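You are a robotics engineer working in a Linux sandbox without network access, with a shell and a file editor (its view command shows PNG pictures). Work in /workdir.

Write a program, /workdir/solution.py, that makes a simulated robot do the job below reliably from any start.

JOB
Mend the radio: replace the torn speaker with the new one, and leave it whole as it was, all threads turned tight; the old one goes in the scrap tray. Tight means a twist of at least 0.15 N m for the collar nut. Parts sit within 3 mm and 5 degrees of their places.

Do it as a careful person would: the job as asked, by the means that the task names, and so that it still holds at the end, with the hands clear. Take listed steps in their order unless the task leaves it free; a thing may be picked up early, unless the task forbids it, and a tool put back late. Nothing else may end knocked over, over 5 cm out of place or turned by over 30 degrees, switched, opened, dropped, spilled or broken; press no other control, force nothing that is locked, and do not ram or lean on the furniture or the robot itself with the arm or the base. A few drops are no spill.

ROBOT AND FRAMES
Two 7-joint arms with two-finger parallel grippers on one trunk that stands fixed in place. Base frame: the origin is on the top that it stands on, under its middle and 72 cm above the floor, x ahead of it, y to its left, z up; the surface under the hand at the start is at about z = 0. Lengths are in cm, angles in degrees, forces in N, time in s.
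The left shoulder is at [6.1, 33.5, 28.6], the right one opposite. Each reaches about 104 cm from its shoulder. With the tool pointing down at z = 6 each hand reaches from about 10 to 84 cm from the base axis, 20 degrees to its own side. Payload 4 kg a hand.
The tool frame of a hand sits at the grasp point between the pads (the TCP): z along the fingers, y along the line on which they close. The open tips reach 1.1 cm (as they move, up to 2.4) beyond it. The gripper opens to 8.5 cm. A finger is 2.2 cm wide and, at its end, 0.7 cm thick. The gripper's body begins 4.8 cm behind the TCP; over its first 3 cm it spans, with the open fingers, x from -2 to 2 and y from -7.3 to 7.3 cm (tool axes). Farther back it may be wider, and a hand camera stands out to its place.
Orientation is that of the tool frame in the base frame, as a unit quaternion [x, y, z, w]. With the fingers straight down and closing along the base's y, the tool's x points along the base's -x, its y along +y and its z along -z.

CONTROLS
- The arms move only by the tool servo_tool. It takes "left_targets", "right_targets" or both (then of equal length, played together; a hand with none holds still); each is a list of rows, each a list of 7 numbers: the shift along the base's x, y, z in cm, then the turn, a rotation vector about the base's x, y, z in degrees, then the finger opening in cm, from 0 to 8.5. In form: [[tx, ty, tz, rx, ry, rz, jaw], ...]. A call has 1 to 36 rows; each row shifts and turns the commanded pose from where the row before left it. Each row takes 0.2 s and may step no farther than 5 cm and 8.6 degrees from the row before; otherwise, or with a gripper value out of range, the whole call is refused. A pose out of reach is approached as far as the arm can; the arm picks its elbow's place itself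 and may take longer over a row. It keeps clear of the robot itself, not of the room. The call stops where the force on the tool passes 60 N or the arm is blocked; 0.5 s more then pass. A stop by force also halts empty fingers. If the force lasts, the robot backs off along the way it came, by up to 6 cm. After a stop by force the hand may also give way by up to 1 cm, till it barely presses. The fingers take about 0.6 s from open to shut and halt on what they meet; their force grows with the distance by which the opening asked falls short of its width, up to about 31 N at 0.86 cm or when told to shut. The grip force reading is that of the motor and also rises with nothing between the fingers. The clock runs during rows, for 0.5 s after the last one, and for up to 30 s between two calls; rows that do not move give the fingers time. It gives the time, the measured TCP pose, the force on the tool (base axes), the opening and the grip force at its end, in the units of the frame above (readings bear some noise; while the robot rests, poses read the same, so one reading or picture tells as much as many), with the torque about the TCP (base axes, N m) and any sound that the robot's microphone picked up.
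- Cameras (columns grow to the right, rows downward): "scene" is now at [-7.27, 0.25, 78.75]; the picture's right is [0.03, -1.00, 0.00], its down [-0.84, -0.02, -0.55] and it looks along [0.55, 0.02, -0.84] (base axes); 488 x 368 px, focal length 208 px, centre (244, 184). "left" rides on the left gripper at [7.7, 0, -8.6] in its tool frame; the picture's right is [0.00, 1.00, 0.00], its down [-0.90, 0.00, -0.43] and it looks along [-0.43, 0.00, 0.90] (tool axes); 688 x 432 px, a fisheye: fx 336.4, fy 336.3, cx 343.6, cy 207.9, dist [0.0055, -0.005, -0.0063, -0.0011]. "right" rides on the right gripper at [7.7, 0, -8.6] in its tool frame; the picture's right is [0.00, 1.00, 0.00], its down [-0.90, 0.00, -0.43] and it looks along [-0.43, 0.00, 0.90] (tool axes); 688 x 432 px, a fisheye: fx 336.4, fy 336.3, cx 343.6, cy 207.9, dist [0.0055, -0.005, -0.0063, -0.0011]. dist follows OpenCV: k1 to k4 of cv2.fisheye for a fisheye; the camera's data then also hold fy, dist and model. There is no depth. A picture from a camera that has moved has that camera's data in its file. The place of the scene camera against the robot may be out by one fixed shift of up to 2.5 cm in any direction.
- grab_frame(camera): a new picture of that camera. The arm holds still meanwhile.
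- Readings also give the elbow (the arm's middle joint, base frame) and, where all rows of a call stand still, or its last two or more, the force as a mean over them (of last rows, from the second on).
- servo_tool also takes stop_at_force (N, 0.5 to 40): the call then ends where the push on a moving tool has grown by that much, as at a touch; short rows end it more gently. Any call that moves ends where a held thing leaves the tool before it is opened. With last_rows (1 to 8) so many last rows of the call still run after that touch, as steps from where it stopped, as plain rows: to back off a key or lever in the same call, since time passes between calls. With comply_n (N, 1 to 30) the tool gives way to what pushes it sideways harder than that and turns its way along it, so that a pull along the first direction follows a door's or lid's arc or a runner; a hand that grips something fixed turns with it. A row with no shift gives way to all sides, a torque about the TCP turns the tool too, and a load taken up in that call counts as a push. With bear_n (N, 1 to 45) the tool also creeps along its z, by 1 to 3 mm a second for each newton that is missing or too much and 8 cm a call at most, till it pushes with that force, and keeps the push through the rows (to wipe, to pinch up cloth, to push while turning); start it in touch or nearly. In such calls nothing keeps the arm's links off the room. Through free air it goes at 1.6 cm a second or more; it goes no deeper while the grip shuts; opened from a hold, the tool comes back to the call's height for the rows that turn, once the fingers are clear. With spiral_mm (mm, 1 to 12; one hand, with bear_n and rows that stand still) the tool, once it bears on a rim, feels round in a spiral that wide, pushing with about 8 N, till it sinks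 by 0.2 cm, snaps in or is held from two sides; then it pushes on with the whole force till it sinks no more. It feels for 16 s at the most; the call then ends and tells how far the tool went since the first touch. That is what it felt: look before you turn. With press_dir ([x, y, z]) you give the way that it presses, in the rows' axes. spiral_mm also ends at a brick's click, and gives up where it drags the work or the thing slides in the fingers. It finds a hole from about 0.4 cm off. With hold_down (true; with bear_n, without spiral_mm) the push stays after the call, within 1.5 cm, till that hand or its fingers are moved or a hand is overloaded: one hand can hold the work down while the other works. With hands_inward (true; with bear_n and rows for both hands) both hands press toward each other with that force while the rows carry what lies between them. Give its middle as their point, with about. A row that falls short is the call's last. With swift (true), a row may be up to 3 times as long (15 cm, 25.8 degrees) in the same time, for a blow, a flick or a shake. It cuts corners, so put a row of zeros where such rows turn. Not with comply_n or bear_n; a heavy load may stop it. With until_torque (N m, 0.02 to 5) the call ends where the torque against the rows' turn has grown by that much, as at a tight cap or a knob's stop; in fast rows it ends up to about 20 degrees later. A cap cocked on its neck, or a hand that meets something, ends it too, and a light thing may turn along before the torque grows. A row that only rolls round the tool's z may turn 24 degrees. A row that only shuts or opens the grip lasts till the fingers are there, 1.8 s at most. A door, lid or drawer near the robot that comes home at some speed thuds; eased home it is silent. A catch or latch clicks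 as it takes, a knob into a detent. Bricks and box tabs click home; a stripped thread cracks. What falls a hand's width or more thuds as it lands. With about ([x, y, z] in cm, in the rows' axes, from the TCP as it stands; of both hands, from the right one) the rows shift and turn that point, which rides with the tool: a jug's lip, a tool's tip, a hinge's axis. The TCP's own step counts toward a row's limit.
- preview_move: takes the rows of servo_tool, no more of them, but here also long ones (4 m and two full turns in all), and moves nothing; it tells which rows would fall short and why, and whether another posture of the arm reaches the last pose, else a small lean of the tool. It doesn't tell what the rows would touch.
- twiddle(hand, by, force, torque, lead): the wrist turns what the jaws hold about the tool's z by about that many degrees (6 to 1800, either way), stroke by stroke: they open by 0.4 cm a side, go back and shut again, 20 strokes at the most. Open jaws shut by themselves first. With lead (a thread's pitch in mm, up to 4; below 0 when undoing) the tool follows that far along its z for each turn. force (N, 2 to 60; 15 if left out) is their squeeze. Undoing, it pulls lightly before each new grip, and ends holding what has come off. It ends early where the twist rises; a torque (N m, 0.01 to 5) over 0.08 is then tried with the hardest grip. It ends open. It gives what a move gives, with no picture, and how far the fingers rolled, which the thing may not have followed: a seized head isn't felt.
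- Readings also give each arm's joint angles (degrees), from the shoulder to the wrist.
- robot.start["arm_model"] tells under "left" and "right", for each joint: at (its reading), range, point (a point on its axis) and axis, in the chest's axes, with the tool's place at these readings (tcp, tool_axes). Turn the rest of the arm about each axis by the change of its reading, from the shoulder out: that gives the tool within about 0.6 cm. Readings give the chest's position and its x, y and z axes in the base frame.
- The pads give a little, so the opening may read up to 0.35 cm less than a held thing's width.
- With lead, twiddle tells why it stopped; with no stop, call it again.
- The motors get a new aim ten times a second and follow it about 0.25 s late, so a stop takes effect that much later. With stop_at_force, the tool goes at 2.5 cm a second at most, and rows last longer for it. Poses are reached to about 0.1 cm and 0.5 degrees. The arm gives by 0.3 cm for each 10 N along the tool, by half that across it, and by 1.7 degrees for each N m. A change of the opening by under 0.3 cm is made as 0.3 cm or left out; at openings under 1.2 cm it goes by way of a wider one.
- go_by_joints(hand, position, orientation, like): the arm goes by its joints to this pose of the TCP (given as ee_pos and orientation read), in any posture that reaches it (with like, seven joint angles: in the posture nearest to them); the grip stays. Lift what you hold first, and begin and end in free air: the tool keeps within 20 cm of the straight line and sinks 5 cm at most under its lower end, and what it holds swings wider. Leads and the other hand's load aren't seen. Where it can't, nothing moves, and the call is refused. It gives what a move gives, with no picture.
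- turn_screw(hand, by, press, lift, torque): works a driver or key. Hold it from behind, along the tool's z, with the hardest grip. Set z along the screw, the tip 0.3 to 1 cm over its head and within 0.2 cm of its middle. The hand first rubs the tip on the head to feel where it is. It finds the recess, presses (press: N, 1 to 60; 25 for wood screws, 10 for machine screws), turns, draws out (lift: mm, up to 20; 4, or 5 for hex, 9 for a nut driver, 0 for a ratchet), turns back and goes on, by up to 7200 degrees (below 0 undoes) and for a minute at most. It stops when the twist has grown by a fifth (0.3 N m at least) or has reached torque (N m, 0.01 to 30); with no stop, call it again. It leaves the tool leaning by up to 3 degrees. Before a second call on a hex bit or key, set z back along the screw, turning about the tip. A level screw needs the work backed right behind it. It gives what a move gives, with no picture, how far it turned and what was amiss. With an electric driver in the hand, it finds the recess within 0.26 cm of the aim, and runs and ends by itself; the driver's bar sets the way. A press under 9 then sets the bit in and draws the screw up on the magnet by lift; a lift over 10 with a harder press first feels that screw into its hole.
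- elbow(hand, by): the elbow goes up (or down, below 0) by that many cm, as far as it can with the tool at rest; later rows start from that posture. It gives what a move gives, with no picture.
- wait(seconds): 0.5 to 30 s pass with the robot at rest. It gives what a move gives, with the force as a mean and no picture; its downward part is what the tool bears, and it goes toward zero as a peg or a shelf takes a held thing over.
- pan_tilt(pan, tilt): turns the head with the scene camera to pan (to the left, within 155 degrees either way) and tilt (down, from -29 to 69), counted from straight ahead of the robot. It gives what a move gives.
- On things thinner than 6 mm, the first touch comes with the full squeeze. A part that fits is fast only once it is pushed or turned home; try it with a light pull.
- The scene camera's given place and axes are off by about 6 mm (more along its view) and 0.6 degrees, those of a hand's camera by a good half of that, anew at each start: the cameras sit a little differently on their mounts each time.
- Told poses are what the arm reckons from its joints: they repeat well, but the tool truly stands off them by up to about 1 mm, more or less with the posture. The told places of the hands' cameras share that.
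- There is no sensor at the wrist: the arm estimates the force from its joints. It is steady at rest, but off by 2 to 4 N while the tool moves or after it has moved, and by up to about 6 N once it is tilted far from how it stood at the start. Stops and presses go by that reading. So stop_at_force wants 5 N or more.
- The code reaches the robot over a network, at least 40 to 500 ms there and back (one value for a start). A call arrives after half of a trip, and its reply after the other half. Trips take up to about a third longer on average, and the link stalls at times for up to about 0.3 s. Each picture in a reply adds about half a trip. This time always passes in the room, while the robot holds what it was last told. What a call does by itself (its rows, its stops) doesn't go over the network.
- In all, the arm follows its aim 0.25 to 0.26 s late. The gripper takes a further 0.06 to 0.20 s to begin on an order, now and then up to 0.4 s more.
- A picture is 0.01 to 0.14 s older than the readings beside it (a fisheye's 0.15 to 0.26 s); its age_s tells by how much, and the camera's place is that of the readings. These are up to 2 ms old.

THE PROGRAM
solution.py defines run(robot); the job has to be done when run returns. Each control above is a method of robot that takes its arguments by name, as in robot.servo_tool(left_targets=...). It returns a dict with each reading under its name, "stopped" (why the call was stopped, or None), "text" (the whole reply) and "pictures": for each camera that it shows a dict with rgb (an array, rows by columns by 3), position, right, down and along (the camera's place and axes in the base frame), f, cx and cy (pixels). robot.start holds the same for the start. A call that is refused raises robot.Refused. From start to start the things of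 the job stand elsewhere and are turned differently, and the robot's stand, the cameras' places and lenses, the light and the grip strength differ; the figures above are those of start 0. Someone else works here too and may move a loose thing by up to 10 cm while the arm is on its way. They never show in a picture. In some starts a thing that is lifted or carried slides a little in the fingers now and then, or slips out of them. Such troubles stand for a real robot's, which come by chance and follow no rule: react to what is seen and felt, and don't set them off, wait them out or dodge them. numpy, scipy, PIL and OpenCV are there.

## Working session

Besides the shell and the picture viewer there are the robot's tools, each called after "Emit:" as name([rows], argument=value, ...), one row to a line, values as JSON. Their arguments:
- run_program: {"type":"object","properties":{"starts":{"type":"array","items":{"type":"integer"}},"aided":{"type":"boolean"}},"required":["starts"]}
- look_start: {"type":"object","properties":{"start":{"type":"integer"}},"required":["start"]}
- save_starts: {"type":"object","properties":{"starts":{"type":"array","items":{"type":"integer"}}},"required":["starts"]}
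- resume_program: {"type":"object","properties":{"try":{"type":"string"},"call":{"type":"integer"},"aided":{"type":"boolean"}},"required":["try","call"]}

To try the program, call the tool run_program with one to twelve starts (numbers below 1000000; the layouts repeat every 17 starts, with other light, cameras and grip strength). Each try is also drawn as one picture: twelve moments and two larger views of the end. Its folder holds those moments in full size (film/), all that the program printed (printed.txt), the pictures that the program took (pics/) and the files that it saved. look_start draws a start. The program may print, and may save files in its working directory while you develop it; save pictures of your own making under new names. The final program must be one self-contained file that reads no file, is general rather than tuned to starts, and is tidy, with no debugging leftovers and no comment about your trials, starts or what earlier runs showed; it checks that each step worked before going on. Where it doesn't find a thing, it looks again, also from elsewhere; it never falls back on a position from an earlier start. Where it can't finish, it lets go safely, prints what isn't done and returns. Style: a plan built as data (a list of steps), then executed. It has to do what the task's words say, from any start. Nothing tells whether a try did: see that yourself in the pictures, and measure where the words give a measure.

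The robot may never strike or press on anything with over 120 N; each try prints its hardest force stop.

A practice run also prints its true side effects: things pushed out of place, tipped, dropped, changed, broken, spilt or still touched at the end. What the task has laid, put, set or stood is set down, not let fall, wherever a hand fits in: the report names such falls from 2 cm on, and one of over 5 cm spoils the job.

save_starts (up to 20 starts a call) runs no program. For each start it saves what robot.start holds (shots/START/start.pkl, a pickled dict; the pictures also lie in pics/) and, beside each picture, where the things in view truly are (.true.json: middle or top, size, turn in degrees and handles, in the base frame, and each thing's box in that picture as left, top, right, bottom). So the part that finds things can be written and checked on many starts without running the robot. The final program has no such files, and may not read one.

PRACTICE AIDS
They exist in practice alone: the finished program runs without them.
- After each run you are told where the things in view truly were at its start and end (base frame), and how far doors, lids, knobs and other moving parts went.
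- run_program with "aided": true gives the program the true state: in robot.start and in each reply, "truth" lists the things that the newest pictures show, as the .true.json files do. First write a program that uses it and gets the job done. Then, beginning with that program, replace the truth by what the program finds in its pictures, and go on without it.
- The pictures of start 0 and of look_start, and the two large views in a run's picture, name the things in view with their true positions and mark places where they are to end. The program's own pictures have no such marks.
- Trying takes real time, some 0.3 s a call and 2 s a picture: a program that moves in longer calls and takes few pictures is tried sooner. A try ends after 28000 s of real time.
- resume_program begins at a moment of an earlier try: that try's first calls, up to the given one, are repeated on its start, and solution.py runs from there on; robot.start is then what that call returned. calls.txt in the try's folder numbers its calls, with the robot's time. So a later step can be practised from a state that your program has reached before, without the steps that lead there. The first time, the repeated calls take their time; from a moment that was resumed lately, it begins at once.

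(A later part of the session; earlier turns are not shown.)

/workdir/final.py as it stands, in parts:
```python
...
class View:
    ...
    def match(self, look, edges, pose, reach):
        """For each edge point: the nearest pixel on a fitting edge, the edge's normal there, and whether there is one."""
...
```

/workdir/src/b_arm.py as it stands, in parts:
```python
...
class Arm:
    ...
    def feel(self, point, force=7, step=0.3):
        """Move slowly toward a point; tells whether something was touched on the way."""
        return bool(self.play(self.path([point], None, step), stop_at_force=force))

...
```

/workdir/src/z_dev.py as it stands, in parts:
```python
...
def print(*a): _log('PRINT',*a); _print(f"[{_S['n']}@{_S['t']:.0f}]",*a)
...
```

```bash
cd /workdir && cat > dev/lg.py <<'EOF'
#!/usr/bin/env python3
"""lg.py run start from to : compact view of log between call numbers"""
import sys,re,glob
run,start,a,b=sys.argv[1],sys.argv[2],int(sys.argv[3]),int(sys.argv[4])
f=glob.glob(f'/workdir/runs/{int(run):03d}_start{start}*/log.txt')[0]
n=0
for l in open(f):
    m=re.match(r'\s+# (\d+)',l)
    if m: n=int(m.group(1))
    if a<=n<=b:
        l=l.rstrip()
        l=re.sub(r'np\.float64\(([-\d.]{1,4})\d*\)',r'\1',l); l=l.replace('array','').replace('servo ','').replace('stop_at_force','sf').replace("'","")
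        l=re.sub(r' J7 [-\d.]+','',l) if len(sys.argv)<6 else l
        l=re.sub(r'\s+',' ',l).replace('[ ','[').replace(' ]',']').replace(', ',' ').replace(' ,','').replace('. ',' ').replace('.]',']').replace('stopped in row','row')
        print(l[:210])
EOF
chmod +x dev/lg.py; dev/lg.py 17 1 205 345
```

```text
 # 205 378 r 7 [-10.19 13.27 12.32 -0.23] -> [42.94 13.99 26.06] [-0.2 -0.1 0] F [1.7 0.2 -0.3] Tz -0.03 gap 8.48 0.0
 # 206 PIC right
 = detect TRAY [(([42.33 21.6  4  90.7  0  0]) 0.45) (([42.4  22.45 4  0.49 0  0]) 0.0)]
 # 207 380 r 6 [0.06 -19.99 -0.06 0.23] -> [43.02 -6.06 25.96] [-0.2 -0.2 0.1] F [1.9 1.3 -1.8] Tz -0.03 gap 8.48 0.1
 # 208 PIC right
 = detect TRAY [(([46.59 -12.88 4  -0.12 0  0]) 0.59) (([46.58 -12.89 4  179.75 0  0]) 0.5)]
> find_radio
 # 209 382 r 8 [2.5 23.22 -9.76 0.83] -> [45.53 17.25 16.18] [0.7 0.2 -0.3] F [1.7 0.8 0.2] Tz 0.05 gap 8.48 0.1
 # 210 PIC right
 = fit CASE (([42.15 17.09 5.8  0.47 0  0]) 0.79)
> grasp torn speaker
 # 211 384 r 2 [-3.41 3.84 -2.48 -0.22] -> [42.14 21.11 13.74] [0.6 -0.1 0.2] F [-0.8 -0.5 0.7] Tz 0.06 gap 6.2 0.0
 # 212 385 r 4 [-0.02 -0.02 -5.42 -0.11] -> [42.1 21.04 8.38] [0.7 -0.1 -0] F [1.4 1.2 0.8] Tz 0.01 gap 6.2 0.0
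 # 213 386 r 2 [0.02 0.05 -0.06 -0.22] -> [42.16 21.07 8.2] [0.2 0 0] F [0.7 2.0 1.0] Tz 0.02 gap 6.2 0.0
 # 214 388 r 5 [-0.04 0.02 -2.1 0] {sf: 9} -> [42.08 21.08 6.15] [0.2 0 -0.1] F [2.8 0.8 3.3] Tz 0.03 gap 6.2 0.1
 # 215 388 r 1 [0.04 0.01 -0.05 0.24] -> [42.08 21.07 6.14] [0.7 -0.1 -0] F [3.2 -0.1 2.6] Tz 0.04 gap 6.2 0.1
 # 216 390 r 1 [0 0 0 0] -> [42.08 21.06 6.15] [0.7 -0.1 -0] F [2.8 0.0 2.5] Tz 0.04 gap 5.0 37.6
 # 217 392 r 5 [0 0 1.2 0] -> [42.11 21.07 7.34] [0.7 -0.1 -0] F [0.8 -0.6 -3.6] Tz -0.04 gap 5.0 37.7
> set_down torn speaker
 # 218 393 r 7 [0 0 6.46 0] -> [42.06 21.09 13.76] [0.7 -0.1 -0] F [0.4 1.8 -1.5] Tz -0.14 gap 5.0 37.9
 # 219 397 r 15 [4.53 -33.97 -7.06 -0.81] -> [46.63 -12.86 6.62] [-0.1 0.3 0.1] F [1.6 -0.7 0.9] Tz 0.19 gap 5.0 38.0
 # 220 399 r 5 [-0.04 -0.02 -1.32 0] {sf: 7} -> [46.61 -12.86 5.51] [-0.2 0.3 -0] F [0.0 -1.7 6.0] Tz 0.09 gap 5.0 38.0
 # 221 400 r 1 [0 0 0 0] -> [46.6 -12.87 5.51] [-0.2 0.3 0.1] F [1.1 -0.8 2.4] Tz 0.09 gap 6.24 0.0
 # 222 402 r 5 [0 0 8.19 0] -> [46.62 -12.88 13.55] [-0.2 0.3 0.1] F [2.2 1.1 -1.4] Tz -0.11 gap 6.24 0.0
> put_on new speaker
 # 223 402 r 2 [0 0 2.45 0] -> [46.56 -12.89 15.97] [-0.2 0.3 0.1] F [1.0 0.2 -0.8] Tz -0.16 gap 6.24 0.0
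 # 224 404 r 3 [-6.56 2.89 9.03 0.23] -> [40.0 -9.96 25.03] [-0.1 -0 -0.3] F [1.9 0.6 0.7] Tz -0.03 gap 8.52 0.0
> find_radio
 # 225 406 l 9 [5.56 -27.46 -8.77 20.02] -> [45.58 16.49 16.23] [-10.1 0.1 0.1] F [-2.0 -1.0 1.0] Tz 0.04 gap 8.52 0.0
 # 226 PIC left
 TRUE torn speaker (46.5 -12.9 3.1) -90.0 0
 = fit CASE (([42.12 17.1  5.8  0.55 0  0]) 0.87)
> find new speaker
 # 227 408 l 6 [11.37 15.62 -2.53 0.1] -> [56.95 32.16 13.65] [-9.8 -0.1 -0.1] F [-0.1 0.5 -1.0] Tz 0.0 gap 8.52 0.0
 # 228 PIC left
 = detect NEW_SPEAKER [(([53.36 32.67 4.1  0  0  0]) 1.0) (([60.84 30.63 4.1  0  0  0]) 0.27)]
> grasp new speaker
 # 229 410 l 1 [-3.59 0.51 0.05 -4.7] -> [53.33 32.58 13.66] [-14.5 -0.1 -0.1] F [1.1 0.8 0.6] Tz 0.08 gap 6.24 0.0
 # 230 412 l 5 [0.03 0.09 -6.34 0.02] -> [53.35 32.68 7.32] [-14.5 -0 -0.1] F [-0.9 1.9 0.5] Tz 0.06 gap 6.24 0.1
 # 231 413 l 5 [0.01 -0.01 -2.22 0] {sf: 9} -> [53.39 32.72 5.08] [-14.5 -0 -0.1] F [-1.9 -0.7 1.2] Tz 0.05 gap 6.24 0.1
 # 232 414 l 1 [-0.03 -0.05 0.02 0.02] -> [53.39 32.63 5.13] [-14.5 0.1 0.5] F [0.0 0.3 0.2] Tz 0.18 gap 6.24 0.2
 # 233 416 l 1 [0 0 0 0] -> [53.33 32.64 5.12] [-14.5 0.1 0.5] F [-0.6 0.4 2.2] Tz 0.08 gap 4.96 37.8
 # 234 418 l 9 [-11.25 -11.54 5.48 0.02] -> [42.04 21.11 10.66] [-14.5 -0 -0.2] F [-0.7 0.6 0.3] Tz -0.01 gap 4.96 38.0
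 # 235 PIC left
 TRUE new speaker (42.1 21.1 8.2) -7.0 0
 = fit NEW_SPEAKER (([42.04 21.17 9.68 -14.48 -0.14 -0.23]) 0.93)
 = fit NEW_SPEAKER (([42.05 21.17 9.66 -14.48 -0.03 -0.23]) 0.93)
> lower_in new speaker
 # 236 419 l 3 [0.02 -0.08 -3.16 0.02] -> [42.04 21.09 7.44] [-14.5 -0 -0.2] F [-0.5 0.0 0.4] Tz 0.11 gap 4.96 37.9
 # 237 420 l 2 [0.02 -0.06 0.06 0.02] -> [42.07 20.97 7.55] [-14.5 0.3 0.2] F [-0.1 0.2 0.0] Tz -0.05 gap 4.96 37.8
 # 238 421 l 2 [-0.01 0.06 -0.05 0.02] -> [42.05 21.04 7.51] [-14.5 -0 -0.2] F [0.3 1.1 0.1] Tz 0.13 gap 4.96 37.5
 # 239 423 l 7 [0.01 -0.01 -1.71 0] {sf: 7} -> [42.06 21.01 6.12] [-14.5 -0 -0.2] F [-1.3 0.6 1.2] Tz 0.02 gap 4.96 37.7 STOP row 7 (left hand): the force on the tool changed by as much as was asked; the comman
 # 240 424 l 1 [0 0 0 0] -> [42.06 21.01 6.11] [-14.5 -0 -0.2] F [-0.9 0.8 0.7] Tz 0.01 gap 6.24 0.1
 # 241 426 l 4 [0 0 7.59 0] -> [42.03 21.12 13.74] [-14.5 -0 -0.3] F [-0.7 -0.3 -0.8] Tz 0.01 gap 6.24 0.0
> find_radio
 # 242 427 l 3 [3.53 -4.63 2.46 4.48] -> [45.62 16.41 16.17] [-10 -0.1 0.2] F [-1.1 0.0 0.6] Tz 0.08 gap 8.52 0.0
 # 243 PIC left
 TRUE new speaker (42.1 21.0 3.7) -7.0 0
 = fit CASE (([42.04 17.07 5.8  0.52 0  0]) 0.95)
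> put_on ring
 # 244 430 l 8 [-5.62 27.59 8.83 -20.02] -> [39.94 44.02 24.99] [-30 -0.1 0] F [0.1 0.4 -0.1] Tz -0.02 gap 8.52 0.1
> find_radio
 # 245 432 r 9 [5.51 27.09 -8.75 0.75] -> [45.56 17.13 16.23] [0.2 0 -0.1] F [0.8 -0.6 1.5] Tz 0.01 gap 8.52 0.1
 # 246 PIC right
 = fit CASE (([42.08 17.13 5.8  0.61 0  0]) 0.75)
> find ring
 # 247 434 r 6 [7.65 -16.37 -2.53 -0.23] -> [53.17 0.75 13.65] [0.2 -0.2 0.1] F [2.4 1.1 -1.1] Tz -0.02 gap 8.52 0.1
 # 248 PIC right
 = detect RING [(([49.64 0.85 2.2  -14.4  0  0]) 0.98)]
> grasp ring
 # 249 436 r 2 [-3.53 0.1 0.05 -14.61] -> [49.69 0.89 13.79] [-14.3 -0.2 0] F [2.3 0.5 0.2] Tz -0.07 gap 7.04 0.0
 # 250 437 r 6 [-0.05 -0.04 -8.37 -0.14] -> [49.64 0.87 5.39] [-14.6 0.1 -0] F [0.8 0.1 2.4] Tz -0.03 gap 7.04 0.0
 # 251 439 r 5 [0 -0.02 -2.09 0] {sf: 9} -> [49.65 0.86 3.26] [-14.6 0.1 -0.1] F [0.4 1.0 2.4] Tz 0.01 gap 7.04 0.1
 # 252 440 r 1 [-0.01 -0.01 0.04 0.21] -> [49.62 0.78 3.32] [-14.2 0.1 0.2] F [1.0 1.3 1.2] Tz -0.02 gap 7.04 0.1
 # 253 441 r 1 [0 0 0 0] -> [49.64 0.8 3.33] [-14.2 0.1 0.2] F [1.4 1.8 1.5] Tz -0.02 gap 5.8 38.2
 # 254 444 r 12 [-7.6 20.33 8.67 -0.14] -> [42.02 21.15 11.98] [-14.4 0.1 0.1] F [0.8 0.9 1.3] Tz -0.01 gap 5.8 38.1
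 # 255 PIC right
 TRUE speaker ring (42.1 21.1 10.4) -104.0 0
 = fit RING (([41.99 21.27 11.02 -14.36 -0.42 0.1]) 0.64)
 = fit RING (([42.09 21.25 10.88 -14.36 0.13 0.1]) 0.53)
> lower_in ring
 # 256 446 r 3 [-0.06 -0.12 -3.88 -0.02] -> [41.96 21.02 8.1] [-14.4 0.1 -0] F [1.5 0.8 0.5] Tz 0.17 gap 5.8 37.8
 # 257 448 r 7 [0 0.01 -1.7 0] {sf: 7} -> [42.0 21.04 6.68] [-14.4 0.1 0.1] F [0.7 0.9 4.7] Tz 0.14 gap 5.8 38.4
 # 258 448 r 1 [0 0 0 0] -> [41.95 20.97 6.42] [-14.2 -0 -0.2] F [2.0 -3.0 1.8] Tz 0.04 gap 6.96 0.0
 # 259 450 r 4 [0 0 7.28 0] -> [41.93 21.05 13.78] [-14.3 0.1 -0.1] F [3.5 0.3 -0.3] Tz -0.03 gap 7.0 0.1
> find_radio
 # 260 451 r 3 [3.65 -3.89 2.42 14.86] -> [45.65 17.18 16.16] [0.3 0 -0.1] F [0.2 0.3 -0.4] Tz 0.05 gap 8.48 0.0
 # 261 PIC right
 TRUE speaker ring (42.1 21.0 5.1) -104.0 0
 = fit CASE (([42.11 17.09 5.8  0.35 0  0]) 0.92)
> put_on front
> find_radio
 # 262 452 r 2 [-0.04 -0.07 0.04 0] -> [45.59 17.02 16.2] [0.3 -0.1 -0.1] F [0.7 1.6 -0.5] Tz 0.03 gap 8.48 0.1
 # 263 PIC right
 = fit CASE (([42.05 17.14 5.8  0.51 0  0]) 0.92)
> find front
 # 264 454 r 5 [-13.69 6.08 -2.5 -0.34] -> [31.87 23.18 13.66] [0.3 -0.1 0.3] F [1.4 0.2 0.9] Tz -0.05 gap 8.48 0.0
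 # 265 PIC right
 = detect FRONT [(([28.41 23.1  2  1.19 0  0]) 0.88) (([28.33 27.01 2  1.2  0  0]) 0.36)]
> grasp front
 # 266 455 r 1 [-3.43 -1.28 0.04 0.85] -> [28.49 21.86 13.76] [1.1 0.2 -0.1] F [2.4 0.9 1.3] Tz -0.1 gap 2.96 0.0
 # 267 457 r 5 [-0.05 0.04 -7.14 0.05] -> [28.41 21.87 6.57] [1.1 0.2 -0.1] F [0.8 0.4 1.7] Tz -0.11 gap 2.96 0.1
 # 268 458 r 4 [0.03 0.03 -1.97 0] {sf: 9} -> [28.44 21.9 4.61] [1.1 0.2 -0.1] F [0.0 -0.1 2.9] Tz 0.06 gap 2.96 0.0
 # 269 459 r 1 [-0 0 -0.01 0.05] -> [28.44 21.9 4.63] [1.1 -0.3 -0.1] F [1.6 -1.0 2.0] Tz 0.1 gap 2.96 0.1
 # 270 460 r 1 [0 0 0 0] -> [28.44 21.89 4.64] [1.1 -0.3 -0.1] F [1.7 0.3 1.7] Tz 0.11 gap 1.8 37.2
 # 271 462 r 9 [13.62 -5.95 8.66 -0.63] -> [42.14 15.98 13.31] [0.5 -0 0.1] F [-0.2 0.8 -0.5] Tz 0.09 gap 1.8 37.5
 # 272 PIC right
 TRUE radio front (42.1 17.2 11.0) -90.0 0
 = fit FRONT (([42.04 17.31 10.76 0.49 -0.14 0.11]) 0.35)
 = fit FRONT (([42.08 17.32 10.71 0.55 -0  0.11]) 0.32)
> lower_in front
 # 273 464 r 2 [-0.03 -0.18 -0.91 -0.03] -> [42.07 15.76 12.34] [0.5 -0 0.1] F [1.0 0.2 2.3] Tz 0.06 gap 1.8 37.9
 # 274 464 r 2 [0.04 0.04 0.06 -0.03] -> [42.04 15.86 12.43] [0.6 -0 0.1] F [1.8 1.6 0.7] Tz 0.03 gap 1.8 38.1
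 # 275 465 r 2 [0.07 -0.06 -0.03 -0.15] -> [42.13 15.77 12.41] [0.1 -0 0.1] F [1.5 1.0 0.6] Tz -0.03 gap 1.8 38.2
 # 276 469 r 16 [-0.02 0.03 -3.91 0] {sf: 7} -> [42.13 15.83 8.84] [0.2 -0.2 -0] F [0.0 1.7 6.7] Tz 0.05 gap 1.8 37.9
 # 277 471 r 1 [0 0 0 0] -> [42.13 15.82 8.83] [0.3 -0.2 -0] F [0.8 2.3 -0.5] Tz 0.03 gap 3.0 0.0
 # 278 472 r 3 [0 0 4.87 0] -> [42.12 15.8 13.35] [0.3 -0.2 -0] F [2.5 -0.2 -0.4] Tz -0.08 gap 3.0 0.0
> find_radio
 # 279 473 r 1 [0 0 0.35 0] -> [42.13 15.82 13.78] [0.3 -0.2 -0] F [2.9 -1.3 -0.7] Tz -0.11 gap 3.0 0.0
 # 280 474 r 3 [3.42 1.35 2.42 0.17] -> [45.54 17.08 16.17] [0.2 0.2 -0.5] F [2.0 1.2 0.5] Tz -0.01 gap 8.52 0.0
 # 281 PIC right
 TRUE radio front (42.1 17.0 6.5) -90.0 0
 = fit FRONT (([42.09 17.12 6.2  0.48 0  0]) 0.82)
> hold_radio
 # 282 477 r 8 [-5.54 -27.08 8.83 -0.23] -> [40.02 -9.95 25.01] [0.3 -0.2 0.3] F [1.0 0.2 0.6] Tz 0.05 gap 8.52 0.1
> find_radio
 # 283 479 l 9 [5.55 -27.45 -8.77 20.02] -> [45.51 16.51 16.14] [-10 0.2 -0] F [-0.2 -0.5 1.2] Tz -0.04 gap 8.52 0.1
 # 284 PIC left
 = fit FRONT (([42.1  17.09 6.2  0.45 0  0]) 0.95)
 # 285 483 l 12 [-3.45 6.14 -6.89 -79.54] -> [42.16 22.75 9.22] [-89.7 -40.1 0.3] F [1.1 1.0 0.1] Tz -0.25 gap 0.0 30.4
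 # 286 484 l 3 [0 0 0 0] {bear_n: 28 press_dir: [0 0 -1] hold_down: True} -> [42.13 22.74 8.7] [-89.8 -40.6 0.5] F [-1.8 3.2 22.7] Tz -0.04 gap 0.0 28.5
> put_on near nut
> find_radio
 # 287 486 r 8 [5.61 23.99 -8.79 0.1] -> [45.62 14.13 16.16] [0.2 0 -0.1] F [0.9 -0.1 0.5] Tz 0.05 gap 8.52 0.0
 # 288 PIC right
 TRUE new speaker (42.1 21.0 3.6) -7.0 0
 TRUE radio front (42.2 17.0 6.5) -90.0 0
 TRUE torn speaker (46.5 -12.9 3.0) -90.0 0
 TRUE radio case (42.5 17.0 5.1) -90.0 0
 = fit FRONT (([42.16 17.13 6.2  0.52 0  0]) 0.75)
> find near nut
 # 289 488 r 6 [-11.61 -10.89 -2.46 -0.23] -> [34.03 3.19 13.71] [0.2 0.1 0] F [2.0 1.8 1.2] Tz 0.05 gap 8.52 0.0
 # 290 PIC right
 = detect NUT_TOP [(([35.97 -0.79 2.4  -14.77 0  0]) 0.95) (([30.44 3.24 2.4  -14.77 0  0]) 0.87)]
 = detect NUT_BODY [(([30.42 3.25 2.4  -14.77 0  0]) 0.57) (([35.97 -0.8  2.4  -14.77 0  0]) 0.45)]
> grasp near nut
 # 291 490 r 2 [-3.59 0.05 -0.01 -14.71] -> [30.46 3.25 13.71] [-14.7 0.1 -0.1] F [-0.4 0.5 1.4] Tz -0.05 gap 3.76 0.1
 # 292 492 r 6 [-0.02 -0.01 -8.09 0.23] -> [30.46 3.24 5.59] [-14.7 0.1 -0.1] F [0.3 0.7 2.7] Tz 0.08 gap 3.76 0.1
 # 293 493 r 4 [-0.02 -0 -1.74 0] {sf: 9} -> [30.43 3.23 3.8] [-14.7 0.1 -0.1] F [1.1 -1.1 2.0] Tz 0.09 gap 3.76 0.0
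 # 294 494 r 1 [0.01 0.01 0.05 0.23] -> [30.41 3.24 3.9] [-14.3 -0.2 0.4] F [1.6 1.5 0.7] Tz 0.05 gap 3.76 0.0
 # 295 495 r 1 [0 0 0 0] -> [30.4 3.25 3.91] [-14.3 -0.2 0.4] F [1.4 1.1 0.5] Tz 0.04 gap 2.52 37.7
 # 296 498 r 9 [9.21 8.26 8.64 -0.23] -> [39.6 11.51 12.51] [-14.2 0.1 0.2] F [0.4 0.4 0.3] Tz 0.0 gap 2.52 37.5
 # 297 PIC right
 TRUE radio front (42.2 16.9 6.5) -90.0 0
 TRUE collar nut (39.8 11.4 10.4) 61.0 1
> screw_on near nut
 # 298 499 r 2 [0.01 -0 -0.46 -0.23] -> [39.58 11.49 12.12] [-14.8 -0.2 -0.3] F [0.8 0.7 2.0] Tz 0.02 gap 2.52 37.4
 # 299 501 r 10 [0.03 0.02 -2.97 0] {sf: 7} -> [39.53 11.54 9.77] [-14.8 0.1 -0.4] F [-0.6 -0.4 2.7] Tz 0.03 gap 2.52 37.9 STOP row 10 (right hand): the force on the tool changed by as much as was asked; the co
 # 300 504 r 5 [0 0 0 90.34] -> [39.55 11.55 9.72] [75.7 -0.2 -0.1] F [0.5 1.4 0.0] Tz 0.02 gap 3.52 0.0
 # 301 505 r 1 [0.06 -0.04 -0.27 -0.19] -> [39.68 11.43 9.52] [75.5 -0.3 -0.2] F [0.7 2.0 0.6] Tz 0.01 gap 3.52 0.1
 # 302 506 r 1 [0 0 0 0] -> [39.57 11.46 9.56] [75.6 -0.2 -0.1] F [-0.7 2.2 0.3] Tz 0.0 gap 2.56 37.5
 # 303 512 r 10 [0 0 0 -240] {bear_n: 6} -> [39.52 11.41 9.48] [-164.3 -0.3 -0] F [-2.9 -4.1 8.2] Tz 0.02 gap 2.52 37.8
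 # 304 513 r 2 [0 0 0.4 0] -> [39.52 11.41 9.49] [-164.6 -0.1 -0] F [-1.5 0.3 0.6] Tz 0.03 gap 2.52 38.0
 # 305 514 r 1 [0 0 -0.4 0] -> [39.52 11.41 9.49] [-164.7 -0.1 -0] F [-2.4 -1.5 5.7] Tz 0.02 gap 2.52 37.6
 # 306 520 r 12 [0 0 0 240.24] -> [39.73 11.46 9.19] [75.6 -0.1 0.1] F [0.6 1.2 1.9] Tz -0.1 gap 3.52 0.0
 # 307 520 r 1 [-0.12 0.05 0.19 -0.1] -> [39.59 11.55 9.4] [75.5 -0.1 0.1] F [2.7 0.3 -0.2] Tz -0.19 gap 3.52 0.1
 # 308 522 r 1 [0 0 0 0] -> [39.64 11.55 9.42] [75.4 0.3 -0.2] F [3.5 0.1 1.3] Tz -0.22 gap 2.52 37.9
 # 309 525 r 10 [0 0 -0.07 -240] -> [39.46 11.4 9.33] [-164.6 0.2 -0.3] F [-1.3 -3.3 0.1] Tz -0.05 gap 2.52 37.7
 # 310 530 r 12 [0 0 0 240.12] -> [39.64 11.52 9.31] [75.5 -0 -0.2] F [0.9 1.6 0.5] Tz -0.12 gap 3.52 0.1
 # 311 531 r 1 [-0.03 -0.01 0.01 0.06] -> [39.5 11.5 9.35] [76 -0 -0.2] F [2.0 2.9 1.1] Tz -0.12 gap 3.52 0.0
 # 312 532 r 1 [0 0 0 0] -> [39.62 11.47 9.39] [75.9 -0 -0.3] F [4.7 2.7 0.8] Tz -0.15 gap 2.52 37.5
 # 313 536 r 10 [0 0 -0.07 -240] -> [39.51 11.41 9.3] [-164.6 0.1 -0.1] F [0.7 -3.6 3.8] Tz 0.09 gap 2.52 37.6
 # 314 540 r 12 [0 0 0 240.12] -> [39.56 11.54 9.27] [76 0.1 -0.1] F [1.0 0.2 0.0] Tz 0.08 gap 3.52 0.1
 # 315 541 r 1 [0.05 -0.03 -0.02 -0.51] -> [39.53 11.5 9.2] [75.5 0.1 -0.1] F [1.1 -0.9 0.6] Tz 0.11 gap 3.52 0.0
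 # 316 542 r 1 [0 0 0 0] -> [39.61 11.5 9.2] [75.5 0 -0.3] F [1.5 0.1 0.1] Tz 0.07 gap 2.52 37.9
 # 317 546 r 10 [0 0 -0.07 -240] -> [39.48 11.39 9.11] [-165.1 0.1 -0.1] F [-3.0 -6.0 1.9] Tz 0.02 gap 2.52 37.3
 # 318 551 r 12 [0 0 0 240.59] -> [39.66 11.53 9.15] [76.2 0.1 -0.1] F [0.4 1.0 2.7] Tz -0.16 gap 3.52 0.0
 # 319 552 r 1 [-0.05 -0.02 0.03 -0.67] -> [39.56 11.41 9.13] [75 -0.1 0.2] F [2.1 1.8 1.7] Tz -0.11 gap 3.52 0.0
 # 320 553 r 1 [0 0 0 0] -> [39.61 11.39 9.17] [75.2 -0.2 0.1] F [2.5 0.9 1.4] Tz -0.11 gap 2.52 37.7
 # 321 556 r 10 [0 0 -0.07 -240] -> [39.59 11.43 9.07] [-165.1 0.1 0] F [1.2 -4.0 2.1] Tz 0.04 gap 2.52 37.7
 # 322 561 r 12 [0 0 0 240.59] -> [39.61 11.4 9.04] [76 -0.1 -0.1] F [0.7 0.1 1.1] Tz -0.04 gap 3.52 0.1
 # 323 562 r 1 [0 0.11 0.08 -0.51] -> [39.52 11.58 9.13] [75.5 -0.2 0] F [4.3 0.0 1.8] Tz -0.12 gap 3.52 0.0
 # 324 562 r 1 [0 0 0 0] -> [39.63 11.56 9.14] [75.5 -0.2 0] F [4.0 0.4 0.7] Tz -0.16 gap 2.52 37.9
 # 325 566 r 10 [0 0 -0.07 -240] -> [39.44 11.39 9.06] [-164.9 -0.1 0.2] F [1.0 -5.1 2.9] Tz -0.01 gap 2.52 37.9
 # 326 571 r 12 [0 0 0 240.46] -> [39.58 11.61 9.06] [76 0.1 0.4] F [1.6 1.3 1.1] Tz 0.0 gap 3.52 0.1
 # 327 572 r 1 [0.03 -0.1 -0.01 -0.51] -> [39.62 11.49 9.05] [75.5 -0 -0.3] F [2.4 -1.3 1.1] Tz 0.01 gap 3.52 0.1
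 # 328 573 r 1 [0 0 0 0] -> [39.61 11.5 9.0] [75.5 -0 -0.3] F [1.4 -1.9 2.2] Tz 0.03 gap 2.52 37.1
 # 329 577 r 10 [0 0 -0.07 -240] -> [39.5 11.39 8.9] [-165.2 -0.2 -0.1] F [-2.6 -6.5 0.6] Tz 0.0 gap 2.52 37.6
 # 330 582 r 12 [0 0 0 240.7] -> [39.57 11.48 8.89] [76.1 -0.3 -0.1] F [1.6 0.3 0.8] Tz 0.02 gap 3.52 0.0
 # 331 582 r 1 [0.04 0.03 0.09 -0.58] -> [39.57 11.53 9.01] [75.5 0.2 -0.1] F [1.8 -0.4 0.4] Tz -0.05 gap 3.52 0.0
 # 332 584 r 1 [0 0 0 0] -> [39.6 11.5 8.98] [75.4 0.2 -0.1] F [3.0 0.0 -0.3] Tz -0.08 gap 2.52 37.9
 # 333 587 r 10 [0 0 -0.07 -240] -> [39.48 11.4 8.86] [-165.2 0.4 -0.1] F [-1.6 -5.6 1.1] Tz -0.15 gap 2.52 37.7
 # 334 592 r 12 [0 0 0 240.7] -> [39.65 11.46 8.93] [76 0 0] F [1.4 -0.3 1.1] Tz 0.02 gap 3.52 0.0
 # 335 593 r 1 [-0.04 0.05 -0.01 -0.51] -> [39.59 11.59 8.93] [75.5 0 0] F [0.7 0.0 1.2] Tz 0.05 gap 3.52 0.1
 # 336 594 r 1 [0 0 0 0] -> [39.64 11.6 8.9] [75.5 -0 -0.2] F [1.6 -0.1 1.8] Tz 0.08 gap 2.52 37.7
 # 337 597 r 8 [0 0 -0.05 -180] -> [39.52 11.27 8.8] [-105 0.2 -0.3] F [-2.7 -6.0 1.4] Tz 0.02 gap 2.52 37.5
> tighten near nut
 # 338 601 r 9 [0 0 0 180.48] -> [39.63 11.58 8.85] [76 0.3 -0] F [2.0 0.8 -0.3] Tz 0.02 gap 3.52 0.0
 # 339 602 r 1 [-0.02 -0.07 0 -0.51] -> [39.56 11.44 8.85] [75.5 0.2 -0] F [2.3 0.8 -0.3] Tz 0.02 gap 3.52 0.1
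 # 340 602 r 1 [0 0 0 0] -> [39.58 11.45 8.8] [75.5 0.1 -0.1] F [3.2 0.8 2.8] Tz 0.02 gap 2.52 37.5
 # 341 603 r 1 [0 0 0 -5] -> [39.59 11.45 8.8] [70.6 0.1 -0.1] F [2.9 -1.0 0.9] Tz 0.09 gap 2.52 37.8
 # 342 604 r 1 [0 0 0 -5] -> [39.59 11.45 8.8] [65.6 0.1 -0.1] F [1.4 -0.7 1.3] Tz 0.0 gap 2.52 38.0
 # 343 605 r 1 [0 0 0 -5] -> [39.59 11.45 8.8] [60.4 0.1 -0.1] F [1.1 2.2 1.3] Tz 0.03 gap 2.52 37.9
 # 344 606 r 1 [0 0 0 -5] -> [39.59 11.44 8.8] [55.5 0.1 -0.1] F [0.8 1.0 0.6] Tz 0.13 gap 2.52 37.3
 # 345 606 r 1 [0 0 0 -5] -> [39.59 11.44 8.8] [50.6 0 -0.1] F [2.4 2.0 1.2] Tz 0.04 gap 2.52 37.6
```

```bash
cd /workdir && for s in 1 2 7 5; do echo "== $s"; awk '/^> tighten/{p=1; printf "\n%s: ", $0; next} /^>/{p=0} p&&/#/{ if (match($0,/Tz [-0-9.]+/)) tz=substr($0,RSTART+3,RLENGTH-3); g=""; if (match($0,/gap [0-9.]+/)) g=substr($0,RSTART+4,RLENGTH-4); w=($0~/wait/)?"w":""; o=(g+0>3)?"o":""; h=($0~/HEARD/)?"H":""; printf "%s%s%s%s ", w,o,h,tz }' runs/017_start$s/log.txt; echo; grep -E "HEARD" runs/017_start$s/log.txt | sed -E 's/^ *# ([0-9]+).*-> (\[[^]]*\]).*HEARD (.{0,40}).*/\1 \2 \3/'; done; dev/lg.py 17 1 444 490
```

```text
== 1

> tighten near nut: o0.02 o0.02 0.02 0.09 0.0 0.03 0.13 0.04 0.05 -0.08 0.04 0.03 0.0 -0.02 0.12 0.14 0.31 w0.14 o-0.01 wo-0.01 o-0.01 o-0.09 
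> tighten far nut: o0.01 o0.04 -0.02 0.05 -0.01 -0.03 0.03 0.12 0.03 -0.04 -0.07 -0.02 0.05 0.06 0.23 w0.2 o0.05 wo0.05 0.04 0.11 0.22 0.3 0.4 w0.33 o-0.02 wo-0.02 o-0.02 o0.02 
41 [39.47, 11.57, 11.7] pop 
56 [44.55, 11.59, 11.7] pop 
461 [39.11, 11.49, 10.34] snap STOP stopped in row 2 (right hand):
== 2

> tighten near nut: o-0.05 o0.04 0.01 -0.04 -0.03 -0.1 -0.15 -0.14 0.1 0.07 0.2 w0.17 o0.13 wo0.15 -0.09 -0.13 -0.08 0.2 w0.18 o0.13 wo0.14 0.06 -0.02 -0.05 0.25 w0.03 o-0.03 wo-0.03 0.19 0.23 0.24 0.15 0.01 -0.18 0.08 0.1 w-0.03 o-0.01 wo0.0 0.08 0.21 0.22 0.09 -0.05 -0.17 0.21 w0.05 o-0.07 wo-0.08 o-0.07 o0.06 
> tighten far nut: o-0.11 o-0.16 -0.1 -0.16 -0.2 0.16 w0.11 o0.15 wo0.15 0.08 -0.15 0.03 -0.13 -0.15 -0.13 -0.03 0.05 0.12 w0.11 o0.09 wo0.1 0.11 0.01 -0.05 0.1 0.25 w0.14 o-0.12 wo-0.12 o-0.11 o-0.04 
39 [39.29, 11.59, 11.57] pop 
54 [44.51, 11.38, 11.51] pop 
513 [44.07, 11.01, 10.2] snap STOP stopped in row 2 (right hand):
== 7

> tighten near nut: o-0.17 o-0.1 -0.21 -0.1 -0.12 -0.09 -0.04 0.07 w0.05 o-0.29 wo-0.29 o0.03 o-0.12 
> tighten far nut: o-0.1 o-0.08 -0.13 -0.07 -0.19 -0.14 -0.09 -0.14 0.01 -0.06 -0.13 -0.16 -0.18 -0.08 -0.02 0.02 0.02 0.3 w0.23 o-0.14 wo-0.13 o-0.14 o-0.14 
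50 [39.42, 11.34, 11.5] pop 
67 [44.58, 11.31, 11.56] pop 
486 [39.28, 11.14, 10.24] snap STOP stopped in row 2 (right hand):
504 [44.56, 10.77, 10.25] snap STOP stopped in row 2 (right hand):
== 5

> tighten near nut: o0.13 o0.06 0.03 -0.01 -0.04 0.17 0.06 0.01 -0.07 0.09 0.1 0.05 0.03 0.01 0.04 0.25 0.25 0.34 w0.15 o-0.05 wo-0.04 o-0.01 o-0.08 
41 [39.53, 11.34, 11.61] pop 
58 [44.77, 11.3, 11.56] pop 
 # 444 763 l 4 [0 0 7.3 0] -> [42.14 22.79 14.83] [-89.5 -40.1 -0.1] F [0.4 0.6 0.3] Tz -0.13 gap 0.0 30.1
PRINT let_go_of_radio : the left arm didnt get there (out of reach)
 # 445 764 l 1 [0 0 1.17 0] -> [42.12 22.76 16.04] [-89.7 -40.2 0.1] F [-0.9 1.7 -0.9] Tz -0.23 gap 0.0 30.0
 # 446 767 l 9 [-2.12 21.24 8.96 59.63] -> [39.94 44.0 25.04] [-29.9 0 0.1] F [0.8 -0.6 -0.5] Tz 0.0 gap 8.52 0.1
> put_on near knob
> find_radio
 # 447 768 r 2 [-0.03 3.04 0.07 0.02] -> [45.68 17.08 16.17] [0.3 -0.1 0.1] F [1.7 1.7 1.2] Tz 0.06 gap 8.48 0.1
 # 448 PIC right
 TRUE new speaker (42.2 21.0 3.7) -7.0 0
 TRUE radio knob (42.2 1.6 2.2) -90.0 0
 = fit FRONT (([42.22 17.11 6.2  0.24 0  0]) 0.91)
> find near knob
 # 449 769 r 5 [-11.71 -6.87 -2.47 -0.34] -> [34.01 10.18 13.79] [0.1 -0.2 -0.2] F [1.9 0.1 1.9] Tz -0.1 gap 8.48 0.0
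 # 450 PIC right
 = detect KNOB [(([30.44 10.17 3.1  -14.88 0  0]) 0.87) (([39.44 21.23 3.1  -14.88 0  0]) 0.25)]
> grasp near knob
 # 451 771 r 2 [-3.57 -0.01 -0.09 -14.87] -> [30.45 10.2 13.7] [-15.1 0 0.2] F [0.6 -1.5 1.1] Tz -0.07 gap 3.48 0.1
 # 452 773 r 5 [-0.01 -0.03 -7.38 0.3] -> [30.39 10.13 6.31] [-14.5 -0 -0.1] F [1.5 -0.5 -0.2] Tz -0.16 gap 3.48 0.0
 # 453 774 r 2 [0.05 0.04 0.01 -0.28] -> [30.41 10.22 6.3] [-14.9 -0 -0.1] F [1.2 1.0 0.6] Tz -0.17 gap 3.48 0.0
 # 454 774 r 2 [0.03 -0.05 0.02 0.19] -> [30.42 10.22 6.32] [-14.9 -0 -0.1] F [1.2 1.0 0.7] Tz -0.17 gap 3.48 0.0
 # 455 776 r 5 [0.02 -0.05 -2.37 0] {sf: 9} -> [30.48 10.13 3.96] [-14.9 -0 -0.1] F [0.1 -1.9 2.4] Tz 0.02 gap 3.48 0.1
 # 456 777 r 1 [-0.04 0.04 -0.01 0.19] -> [30.49 10.1 3.99] [-14.5 0.2 0.4] F [1.7 -1.0 2.9] Tz -0.01 gap 3.48 0.0
 # 457 778 r 1 [0 0 0 0] -> [30.49 10.11 3.97] [-14.5 0.2 0.4] F [1.1 -0.7 3.2] Tz -0.01 gap 2.24 38.3
 # 458 780 r 9 [9.15 1.39 9.18 -0.28] -> [39.62 11.5 13.17] [-14.8 0.2 -0.3] F [-0.2 -0.6 0.6] Tz -0.01 gap 2.24 37.4
 # 459 PIC right
 TRUE radio knob (39.6 11.5 11.3) -91.0 1
 = fit KNOB (([39.66 11.61 12.28 -14.82 3.03 -0.26]) 0.82)
 = fit KNOB (([39.63 11.62 12.32 -14.82 0.2  -0.26]) 0.71)
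> push_on near knob
 # 460 782 r 2 [0.01 -0.12 -1.02 0.06] -> [39.58 11.37 12.2] [-14.8 -0.2 -0.1] F [1.2 0.9 0.3] Tz 0.05 gap 2.24 38.2
 # 461 794 r 2 [0 0 0 0] {bear_n: 18 spiral_mm: 3} -> [39.11 11.49 10.34] [-14.6 0.6 0.2] F [-0.6 0.0 0.7] Tz -0.06 gap 2.24 37.0 HEARD snap STOP row 2 (right hand): it sank and bears again or is held from two 
 # 462 795 r 1 [0 0 0 0] -> [39.11 11.48 10.33] [-14.6 0.6 0.2] F [-0.4 -0.2 0.1] Tz -0.07 gap 3.44 0.0
 # 463 796 r 2 [0 0 3.37 0] -> [39.1 11.52 13.68] [-14.6 0.6 0.3] F [1.9 0.4 -1.0] Tz 0.04 gap 3.44 0.1
> find_radio
 # 464 797 r 4 [6.62 5.61 2.52 14.83] -> [45.74 17.09 16.18] [0.2 0.1 0] F [-0.6 -0.9 1.4] Tz 0.02 gap 8.52 0.1
 # 465 PIC right
 TRUE new speaker (41.9 21.1 3.7) -8.0 0
 TRUE radio front (41.9 17.0 6.5) -90.0 0
 TRUE collar nut (39.2 11.5 6.8) 53.0 0
 TRUE radio knob (39.2 11.5 8.6) -91.0 0
 TRUE collar nut (44.4 11.4 6.8) 46.0 0
 TRUE radio case (42.2 17.1 5.1) -91.0 0
 = fit FRONT (([41.89 17.14 6.2  -0.41 0  0]) 0.87)
> put_on far knob
> find_radio
 # 466 798 r 2 [-0.35 0.02 0.02 -0.64] -> [45.45 17.13 16.22] [-0.3 0 0] F [2.5 1.0 0.4] Tz 0.05 gap 8.52 0.0
 # 467 PIC right
 = fit FRONT (([41.8  17.12 6.2  -0.3  0  0]) 0.91)
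> find far knob
 # 468 800 r 5 [0.13 -15.37 -2.52 0.34] -> [45.49 1.72 13.76] [-0.3 -0.1 0.1] F [1.5 -0.2 -0.8] Tz -0.04 gap 8.52 0.0
 # 469 PIC right
 = detect KNOB [(([42.14 1.75 3.1  -14.8  0  0]) 0.96) (([36.85 10.08 3.1  -14.8  0  0]) 0.0)]
> grasp far knob
 # 470 801 r 2 [-3.35 0.03 -0.06 -14.95] -> [42.12 1.83 13.63] [-15.1 -0.2 -0.1] F [1.8 -0.1 0.7] Tz 0.07 gap 3.44 0.1
 # 471 803 r 5 [0.02 -0.08 -7.31 -0.24] -> [42.25 1.73 6.35] [-15.1 -0.1 -0.1] F [1.7 0.5 1.1] Tz 0.15 gap 3.44 0.0
 # 472 804 r 2 [-0.11 0.02 -0.03 -0.24] -> [42.16 1.72 6.35] [-15.5 0.4 -0.2] F [2.1 1.4 0.7] Tz 0.18 gap 3.44 0.1
 # 473 805 r 5 [-0.02 0.03 -2.4 0] {sf: 9} -> [42.1 1.81 3.83] [-15.5 0.4 -0.3] F [1.9 0.3 1.7] Tz 0.03 gap 3.44 0.1
 # 474 806 r 1 [0.04 -0.06 0.12 0.22] -> [42.16 1.72 3.98] [-15.4 0.1 0.5] F [1.2 1.1 0.5] Tz -0.03 gap 3.44 0.1
 # 475 807 r 1 [0 0 0 0] -> [42.16 1.73 3.98] [-15.5 0.1 0.5] F [1.6 1.7 0.6] Tz -0.03 gap 2.24 38.0
 # 476 810 r 9 [2.21 9.77 9.17 0.22] -> [44.32 11.5 13.15] [-15.1 -0.1 0] F [0.2 -1.9 0.7] Tz -0.04 gap 2.24 37.3
 # 477 PIC right
 TRUE radio knob (44.3 11.5 11.4) -90.0 0
 = fit KNOB (([44.3  11.63 12.32 -15.06 3.03 0.02]) 0.92)
 = fit KNOB (([44.31 11.63 12.3  -15.06 -0.11 0.02]) 0.71)
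> push_on far knob
 # 478 811 r 2 [0.07 -0.12 -1 -0.24] -> [44.46 11.33 12.17] [-15.1 -0.1 0.1] F [0.9 0.3 1.1] Tz 0.08 gap 2.24 38.4
 # 479 812 r 2 [-0.07 0.05 -0.02 -0.24] -> [44.43 11.37 12.18] [-15.5 -0.1 0] F [0.2 1.5 0.5] Tz 0.04 gap 2.24 38.3
 # 480 825 r 2 [0 0 0 0] {bear_n: 18 spiral_mm: 3} -> [43.43 11.37 10.41] [-15.7 -0.3 -0.4] F [5.1 -6.4 8.6] Tz 0.0 gap 2.24 38.6
 # 481 826 r 1 [0 0 0 0] -> [43.43 11.36 10.42] [-15.7 -0.3 -0.4] F [3.9 -0.2 -0.5] Tz 0.01 gap 3.44 0.1
 # 482 827 r 2 [0 0 3.28 0] -> [43.09 11.63 13.2] [-15.6 0.2 -0.5] F [2.0 -0.7 0.3] Tz -0.11 gap 3.44 0.1
> find_radio
 # 483 828 r 1 [0 0 0.5 0] -> [43.14 11.63 13.64] [-15.6 0.1 -0.6] F [0.2 -0.7 -0.7] Tz -0.23 gap 3.44 0.0
 # 484 829 r 3 [2.16 5.47 2.56 15.33] -> [45.27 17.01 16.28] [-0.3 0 0.2] F [1.5 -2.7 0.0] Tz -0.08 gap 8.48 0.0
 # 485 PIC right
 TRUE new speaker (41.8 21.1 3.7) -12.0 0
 TRUE radio front (41.4 17.0 6.5) -95.0 0
 TRUE collar nut (38.3 11.7 6.8) 49.0 0
 TRUE radio knob (38.3 11.7 8.6) -95.0 0
 TRUE collar nut (43.5 11.3 6.8) 41.0 0
 TRUE radio knob (43.4 11.3 8.7) -91.0 0
 TRUE radio case (41.7 17.1 5.1) -95.0 0
 = fit FRONT (([41.44 17.14 6.2  -4.91 0  0]) 0.9)
 # 486 830 l 1 [0.06 -0.02 -0.04 -0.09] -> [39.95 43.99 25.04] [-29.9 0 0.1] F [0.1 -0.7 1.0] Tz 0.0 gap 8.52 0.1
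 # 487 832 r 8 [-5.27 -27 8.72 0.34] -> [40.0 -10.01 24.99] [0.1 -0.1 0.1] F [1.6 1.0 -3.0] Tz -0.02 gap 8.48 0.0
PRINT The radio is mended.
```

```bash
cd /workdir && grep -l twiddle runs/*/solution.py; grep -h -i -B1 -A3 "twiddle" runs/0{02,03,04,05,06,07,08,09,10,11,12,13,14,15}*/printed.txt | cut -c1-420 | head -60; for s in 2 5 7; do grep -m1 -E "gap 2.5[0-9] " runs/017_start$s/log.txt | cut -c1-200; done
```

```text
runs/005_start0/solution.py
runs/014_start0/solution.py
runs/015_start0/solution.py
  # 69 111 r servo 1 [0. 0. 0. 0.]  -> [39.38, 11.28, 8.84] [-165.7    0.    -0.1] F [-0.2, -2.0, 3.0] Tz -0.09 gap 2.52 29.8 J7 -16.2  
  # 73 116 r servo 1 [0. 0. 0. 0.]  -> [39.5, 11.32, 8.82] [-165.1    0.1   -0.5] F [-1.7, -0.7, -0.4] Tz 0.06 gap 2.52 29.0 J7 -18.3  
  # 82 124 r servo 1 [0. 0. 0. 0.]  -> [39.38, 11.28, 8.85] [-164.8    0.2   -0.1] F [-3.3, -0.1, 0.8] Tz 0.05 gap 2.52 40.0 J7 -17.1  
```

```bash
cd /workdir && dev/lg.py 17 5 378 410
```

```text
 # 378 655 r 2 [-3.46 0.01 0.04 -14.66] -> [36.52 -1.36 13.72] [-14.4 0.1 -0.4] F [0.7 0.2 -0.4] Tz 0.13 gap 3.81 0.2
 # 379 656 r 6 [-0.1 0.04 -8.14 -0.29] -> [36.29 -1.26 5.51] [-14.8 -0.1 0.2] F [-1.3 -1.2 0.4] Tz 0.18 gap 3.81 0.1
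 # 380 658 r 2 [0.13 -0.06 0.07 0.16] -> [36.52 -1.36 5.68] [-14.8 -0.2 0.3] F [-1.4 -1.2 0.5] Tz -0.04 gap 3.81 0.1
 # 381 658 r 2 [-0.1 0.04 -0.1 0.16] -> [36.42 -1.31 5.55] [-14.5 0.1 -0.2] F [-0.1 -1.6 -0.3] Tz 0.09 gap 3.81 0.1
 # 382 660 r 4 [-0 -0.01 -1.74 0] {sf: 9} -> [36.43 -1.28 3.76] [-14.5 0.1 -0.2] F [0.2 0.5 -0.6] Tz 0.18 gap 3.81 0.1
 # 383 661 r 1 [-0.01 -0.04 0.05 -0.18] -> [36.42 -1.25 3.83] [-14.5 0.1 -0.2] F [-0.1 -0.4 -1.0] Tz 0.16 gap 3.81 0.1
 # 384 662 r 1 [0 0 0 0] -> [36.43 -1.36 3.86] [-14.5 0.1 -0.2] F [-1.1 -0.2 -1.5] Tz 0.08 gap 2.52 28.8
 # 385 663 r 9 [8.5 12.35 8.65 -0.18] -> [37.26 -0.1 12.55] [-14.9 0 0] F [0.5 -1.1 -0.2] Tz 0.01 gap 0.0 23.4 STOP row 4 (right hand): the held thing left the tool; the commanded pose is now the measured one
PRINT put_on far nut: the far nut slipped out
> put_on far nut
> find_radio
 # 386 664 r 1 [0 0 1.11 0] -> [37.2 -0.15 13.63] [-14.9 0 0] F [0.3 0.0 -1.1] Tz -0.21 gap 0.0 23.0
 # 387 666 r 6 [8.61 13.75 2.53 15.27] -> [45.84 13.65 16.15] [0.3 0.2 0] F [-0.9 -0.9 -0.9] Tz 0.21 gap 8.5 0.1
 # 388 PIC right
 TRUE collar nut (36.2 -2.7 2.5) -8.0 90
 = fit FRONT (([42.41 16.54 6.16 0.16 0  0]) 0.80)
> find far nut
 # 389 668 r 5 [-5.08 -13.75 -2.49 -0.34] -> [40.73 -0.19 13.73] [-0.1 -0.1 0] F [-1.9 0.4 -0.1] Tz 0.07 gap 8.5 0.0
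 # 390 PIC right
 = detect NUT_TOP [(([43.04 -8.98 2.36 -14.93 0  0]) 0.35) (([36.26 -3.46 2.36 -14.93 0  0]) 0.3)]
 = detect NUT_BODY [(([36.25 -3.5  2.36 -14.93 0  0]) 0.27) (([42  1.31 2.36 -14.93 0  0]) 0.27)]
> search far nut
 # 391 670 r 6 [2.27 14.19 12.27 0.11] -> [42.97 14.12 25.96] [-0.1 -0 -0.1] F [-1.0 0.0 -0.6] Tz -0.06 gap 8.5 0.1
 # 392 PIC right
 = detect NUT_TOP [(([39.25 33.27 2.36 -14.93 0  0]) 0.52) (([38.34 25.82 2.36 -14.93 0  0]) 0.42)]
 = detect NUT_BODY [(([36.34 -2.92 2.36 -14.93 0  0]) 0.42) (([36.16 -4.79 2.36 -14.93 0  0]) 0.2)]
 # 393 673 r 7 [0.03 -20.12 0.04 0.11] -> [43.03 -6.0 26.06] [0.3 -0.2 0.2] F [-1.2 0.3 -0.3] Tz 0.16 gap 8.5 0.1
 # 394 PIC right
 = detect NUT_TOP [(([42.65 -8.46 2.36 -14.93 0  0]) 0.32) (([36.15 -3.18 2.36 -14.93 0  0]) 0.0)]
 = detect NUT_BODY [(([40.36 14.18 2.36 -14.93 0  0]) 0.7) (([36.14 -3.2  2.36 -14.93 0  0]) 0.57)]
 # 395 675 r 7 [0.83 20.18 -12.4 -0.34] -> [43.86 14.11 13.57] [-0.3 -0.1 -0.3] F [-0.6 -0.1 -0.4] Tz 0.13 gap 8.5 0.1
 # 396 PIC right
 = detect NUT_TOP [(([38.44 7.25 2.36 -14.93 0  0]) 0.27) (([49.22 24.97 2.36 -14.93 0  0]) 0.27)]
 = detect NUT_BODY [(([49.32 7.28 2.36 -14.93 0  0]) 0.27) (([41.64 10.01 2.36 -14.93 0  0]) 0.0)]
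> search far nut
 # 397 677 r 5 [-0.86 -0.11 12.43 0.34] -> [43.08 13.98 26.13] [0.2 -0 0.2] F [-1.2 -0.2 -2.0] Tz 0.06 gap 8.5 0.0
 # 398 PIC right
 = detect NUT_TOP [(([39.1  33.39 2.36 -14.93 0  0]) 0.52) (([38.25 25.86 2.36 -14.93 0  0]) 0.42)]
 = detect NUT_BODY [(([36.22 -3.06 2.36 -14.93 0  0]) 0.35) (([40.61 10.43 2.36 -14.93 0  0]) 0.0)]
 # 399 680 r 6 [-0.08 -19.98 -0.13 -0.23] -> [42.95 -6.02 25.87] [-0.3 0.2 -0] F [0.8 0.7 -0.6] Tz 0.14 gap 8.5 0.0
 # 400 PIC right
 = detect NUT_TOP [(([36.13 -3.31 2.36 -14.93 0  0]) 0.4) (([30.59 9.98 2.36 -14.93 0  0]) 0.32)]
 = detect NUT_BODY [(([40.52 14.06 2.36 -14.93 0  0]) 0.72) (([36.15 -3.29 2.36 -14.93 0  0]) 0.42)]
> grasp far nut
 # 401 682 r 6 [-2.43 20.08 -12.21 -14.5] -> [40.54 14.17 13.65] [-14.6 -0.1 -0.2] F [0.6 -0.6 -1.4] Tz 0.01 gap 3.74 0.1
 # 402 684 r 6 [-0.02 -0.11 -8.07 -0.25] -> [40.69 14.4 10.28] [-14.6 -0.2 -1.4] F [0.6 0.3 -1.4] Tz 0.03 gap 3.74 0.0 STOP row 6 (right hand): the force on the tool passed its limit at 71 N (the readings are f
 # 403 685 r 1 [0 0 0 0] -> [40.62 14.53 10.48] [-14.6 -0.4 -0.6] F [1.0 2.1 -0.3] Tz -0.06 gap 4.76 0.1
PRINT put_on far nut: the right arm didnt get there (row 6 (right hand): the force on the tool passed its limit at 71 N (the readings are from after the stop); the commanded pose is now the measured one)
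> put_on far nut
> find_radio
 # 404 686 r 2 [0 0 3.18 0] -> [40.61 14.4 13.66] [-14.6 -0.5 -0.6] F [-1.9 -0.2 0.6] Tz 0.02 gap 4.76 0.1
 # 405 687 r 3 [5.31 -0.85 2.5 14.75] -> [45.98 13.57 16.13] [0.1 0.1 0.1] F [-0.7 -0.1 -1.1] Tz -0.02 gap 8.5 0.1
 # 406 PIC right
 TRUE radio front (42.3 16.6 6.5) -90.0 0
 = fit FRONT (([42.31 16.57 6.16 0.32 0  0]) 0.77)
> find far nut
 # 407 688 r 2 [-1.96 0.49 -2.47 -0.11] -> [43.99 14.05 13.67] [0.1 -0.2 -0.5] F [-0.4 0.7 0.8] Tz 0.1 gap 8.5 0.1
 # 408 PIC right
 = detect NUT_TOP [(([49.13 24.94 2.36 -14.93 0  0]) 0.27) (([49.06 7.34 2.36 -14.93 0  0]) 0.22)]
 = detect NUT_BODY [(([49.08 7.34 2.36 -14.93 0  0]) 0.25) (([40.95 9.95 2.36 -14.93 0  0]) 0.0)]
> search far nut
 # 409 690 r 5 [-0.99 -0.05 12.33 -0.11] -> [42.93 14.01 26.0] [0 0 0.2] F [1.2 -0.4 -0.1] Tz -0.1 gap 8.5 0.2
 # 410 PIC right
 = detect NUT_TOP [(([39.15 33.7  2.36 -14.93 0  0]) 0.45) (([38.27 25.82 2.36 -14.93 0  0]) 0.4)]
 = detect NUT_BODY [(([36.26 -2.97 2.36 -14.93 0  0]) 0.45) (([40.6  10.4  2.36 -14.93 0  0]) 0.0)]
```

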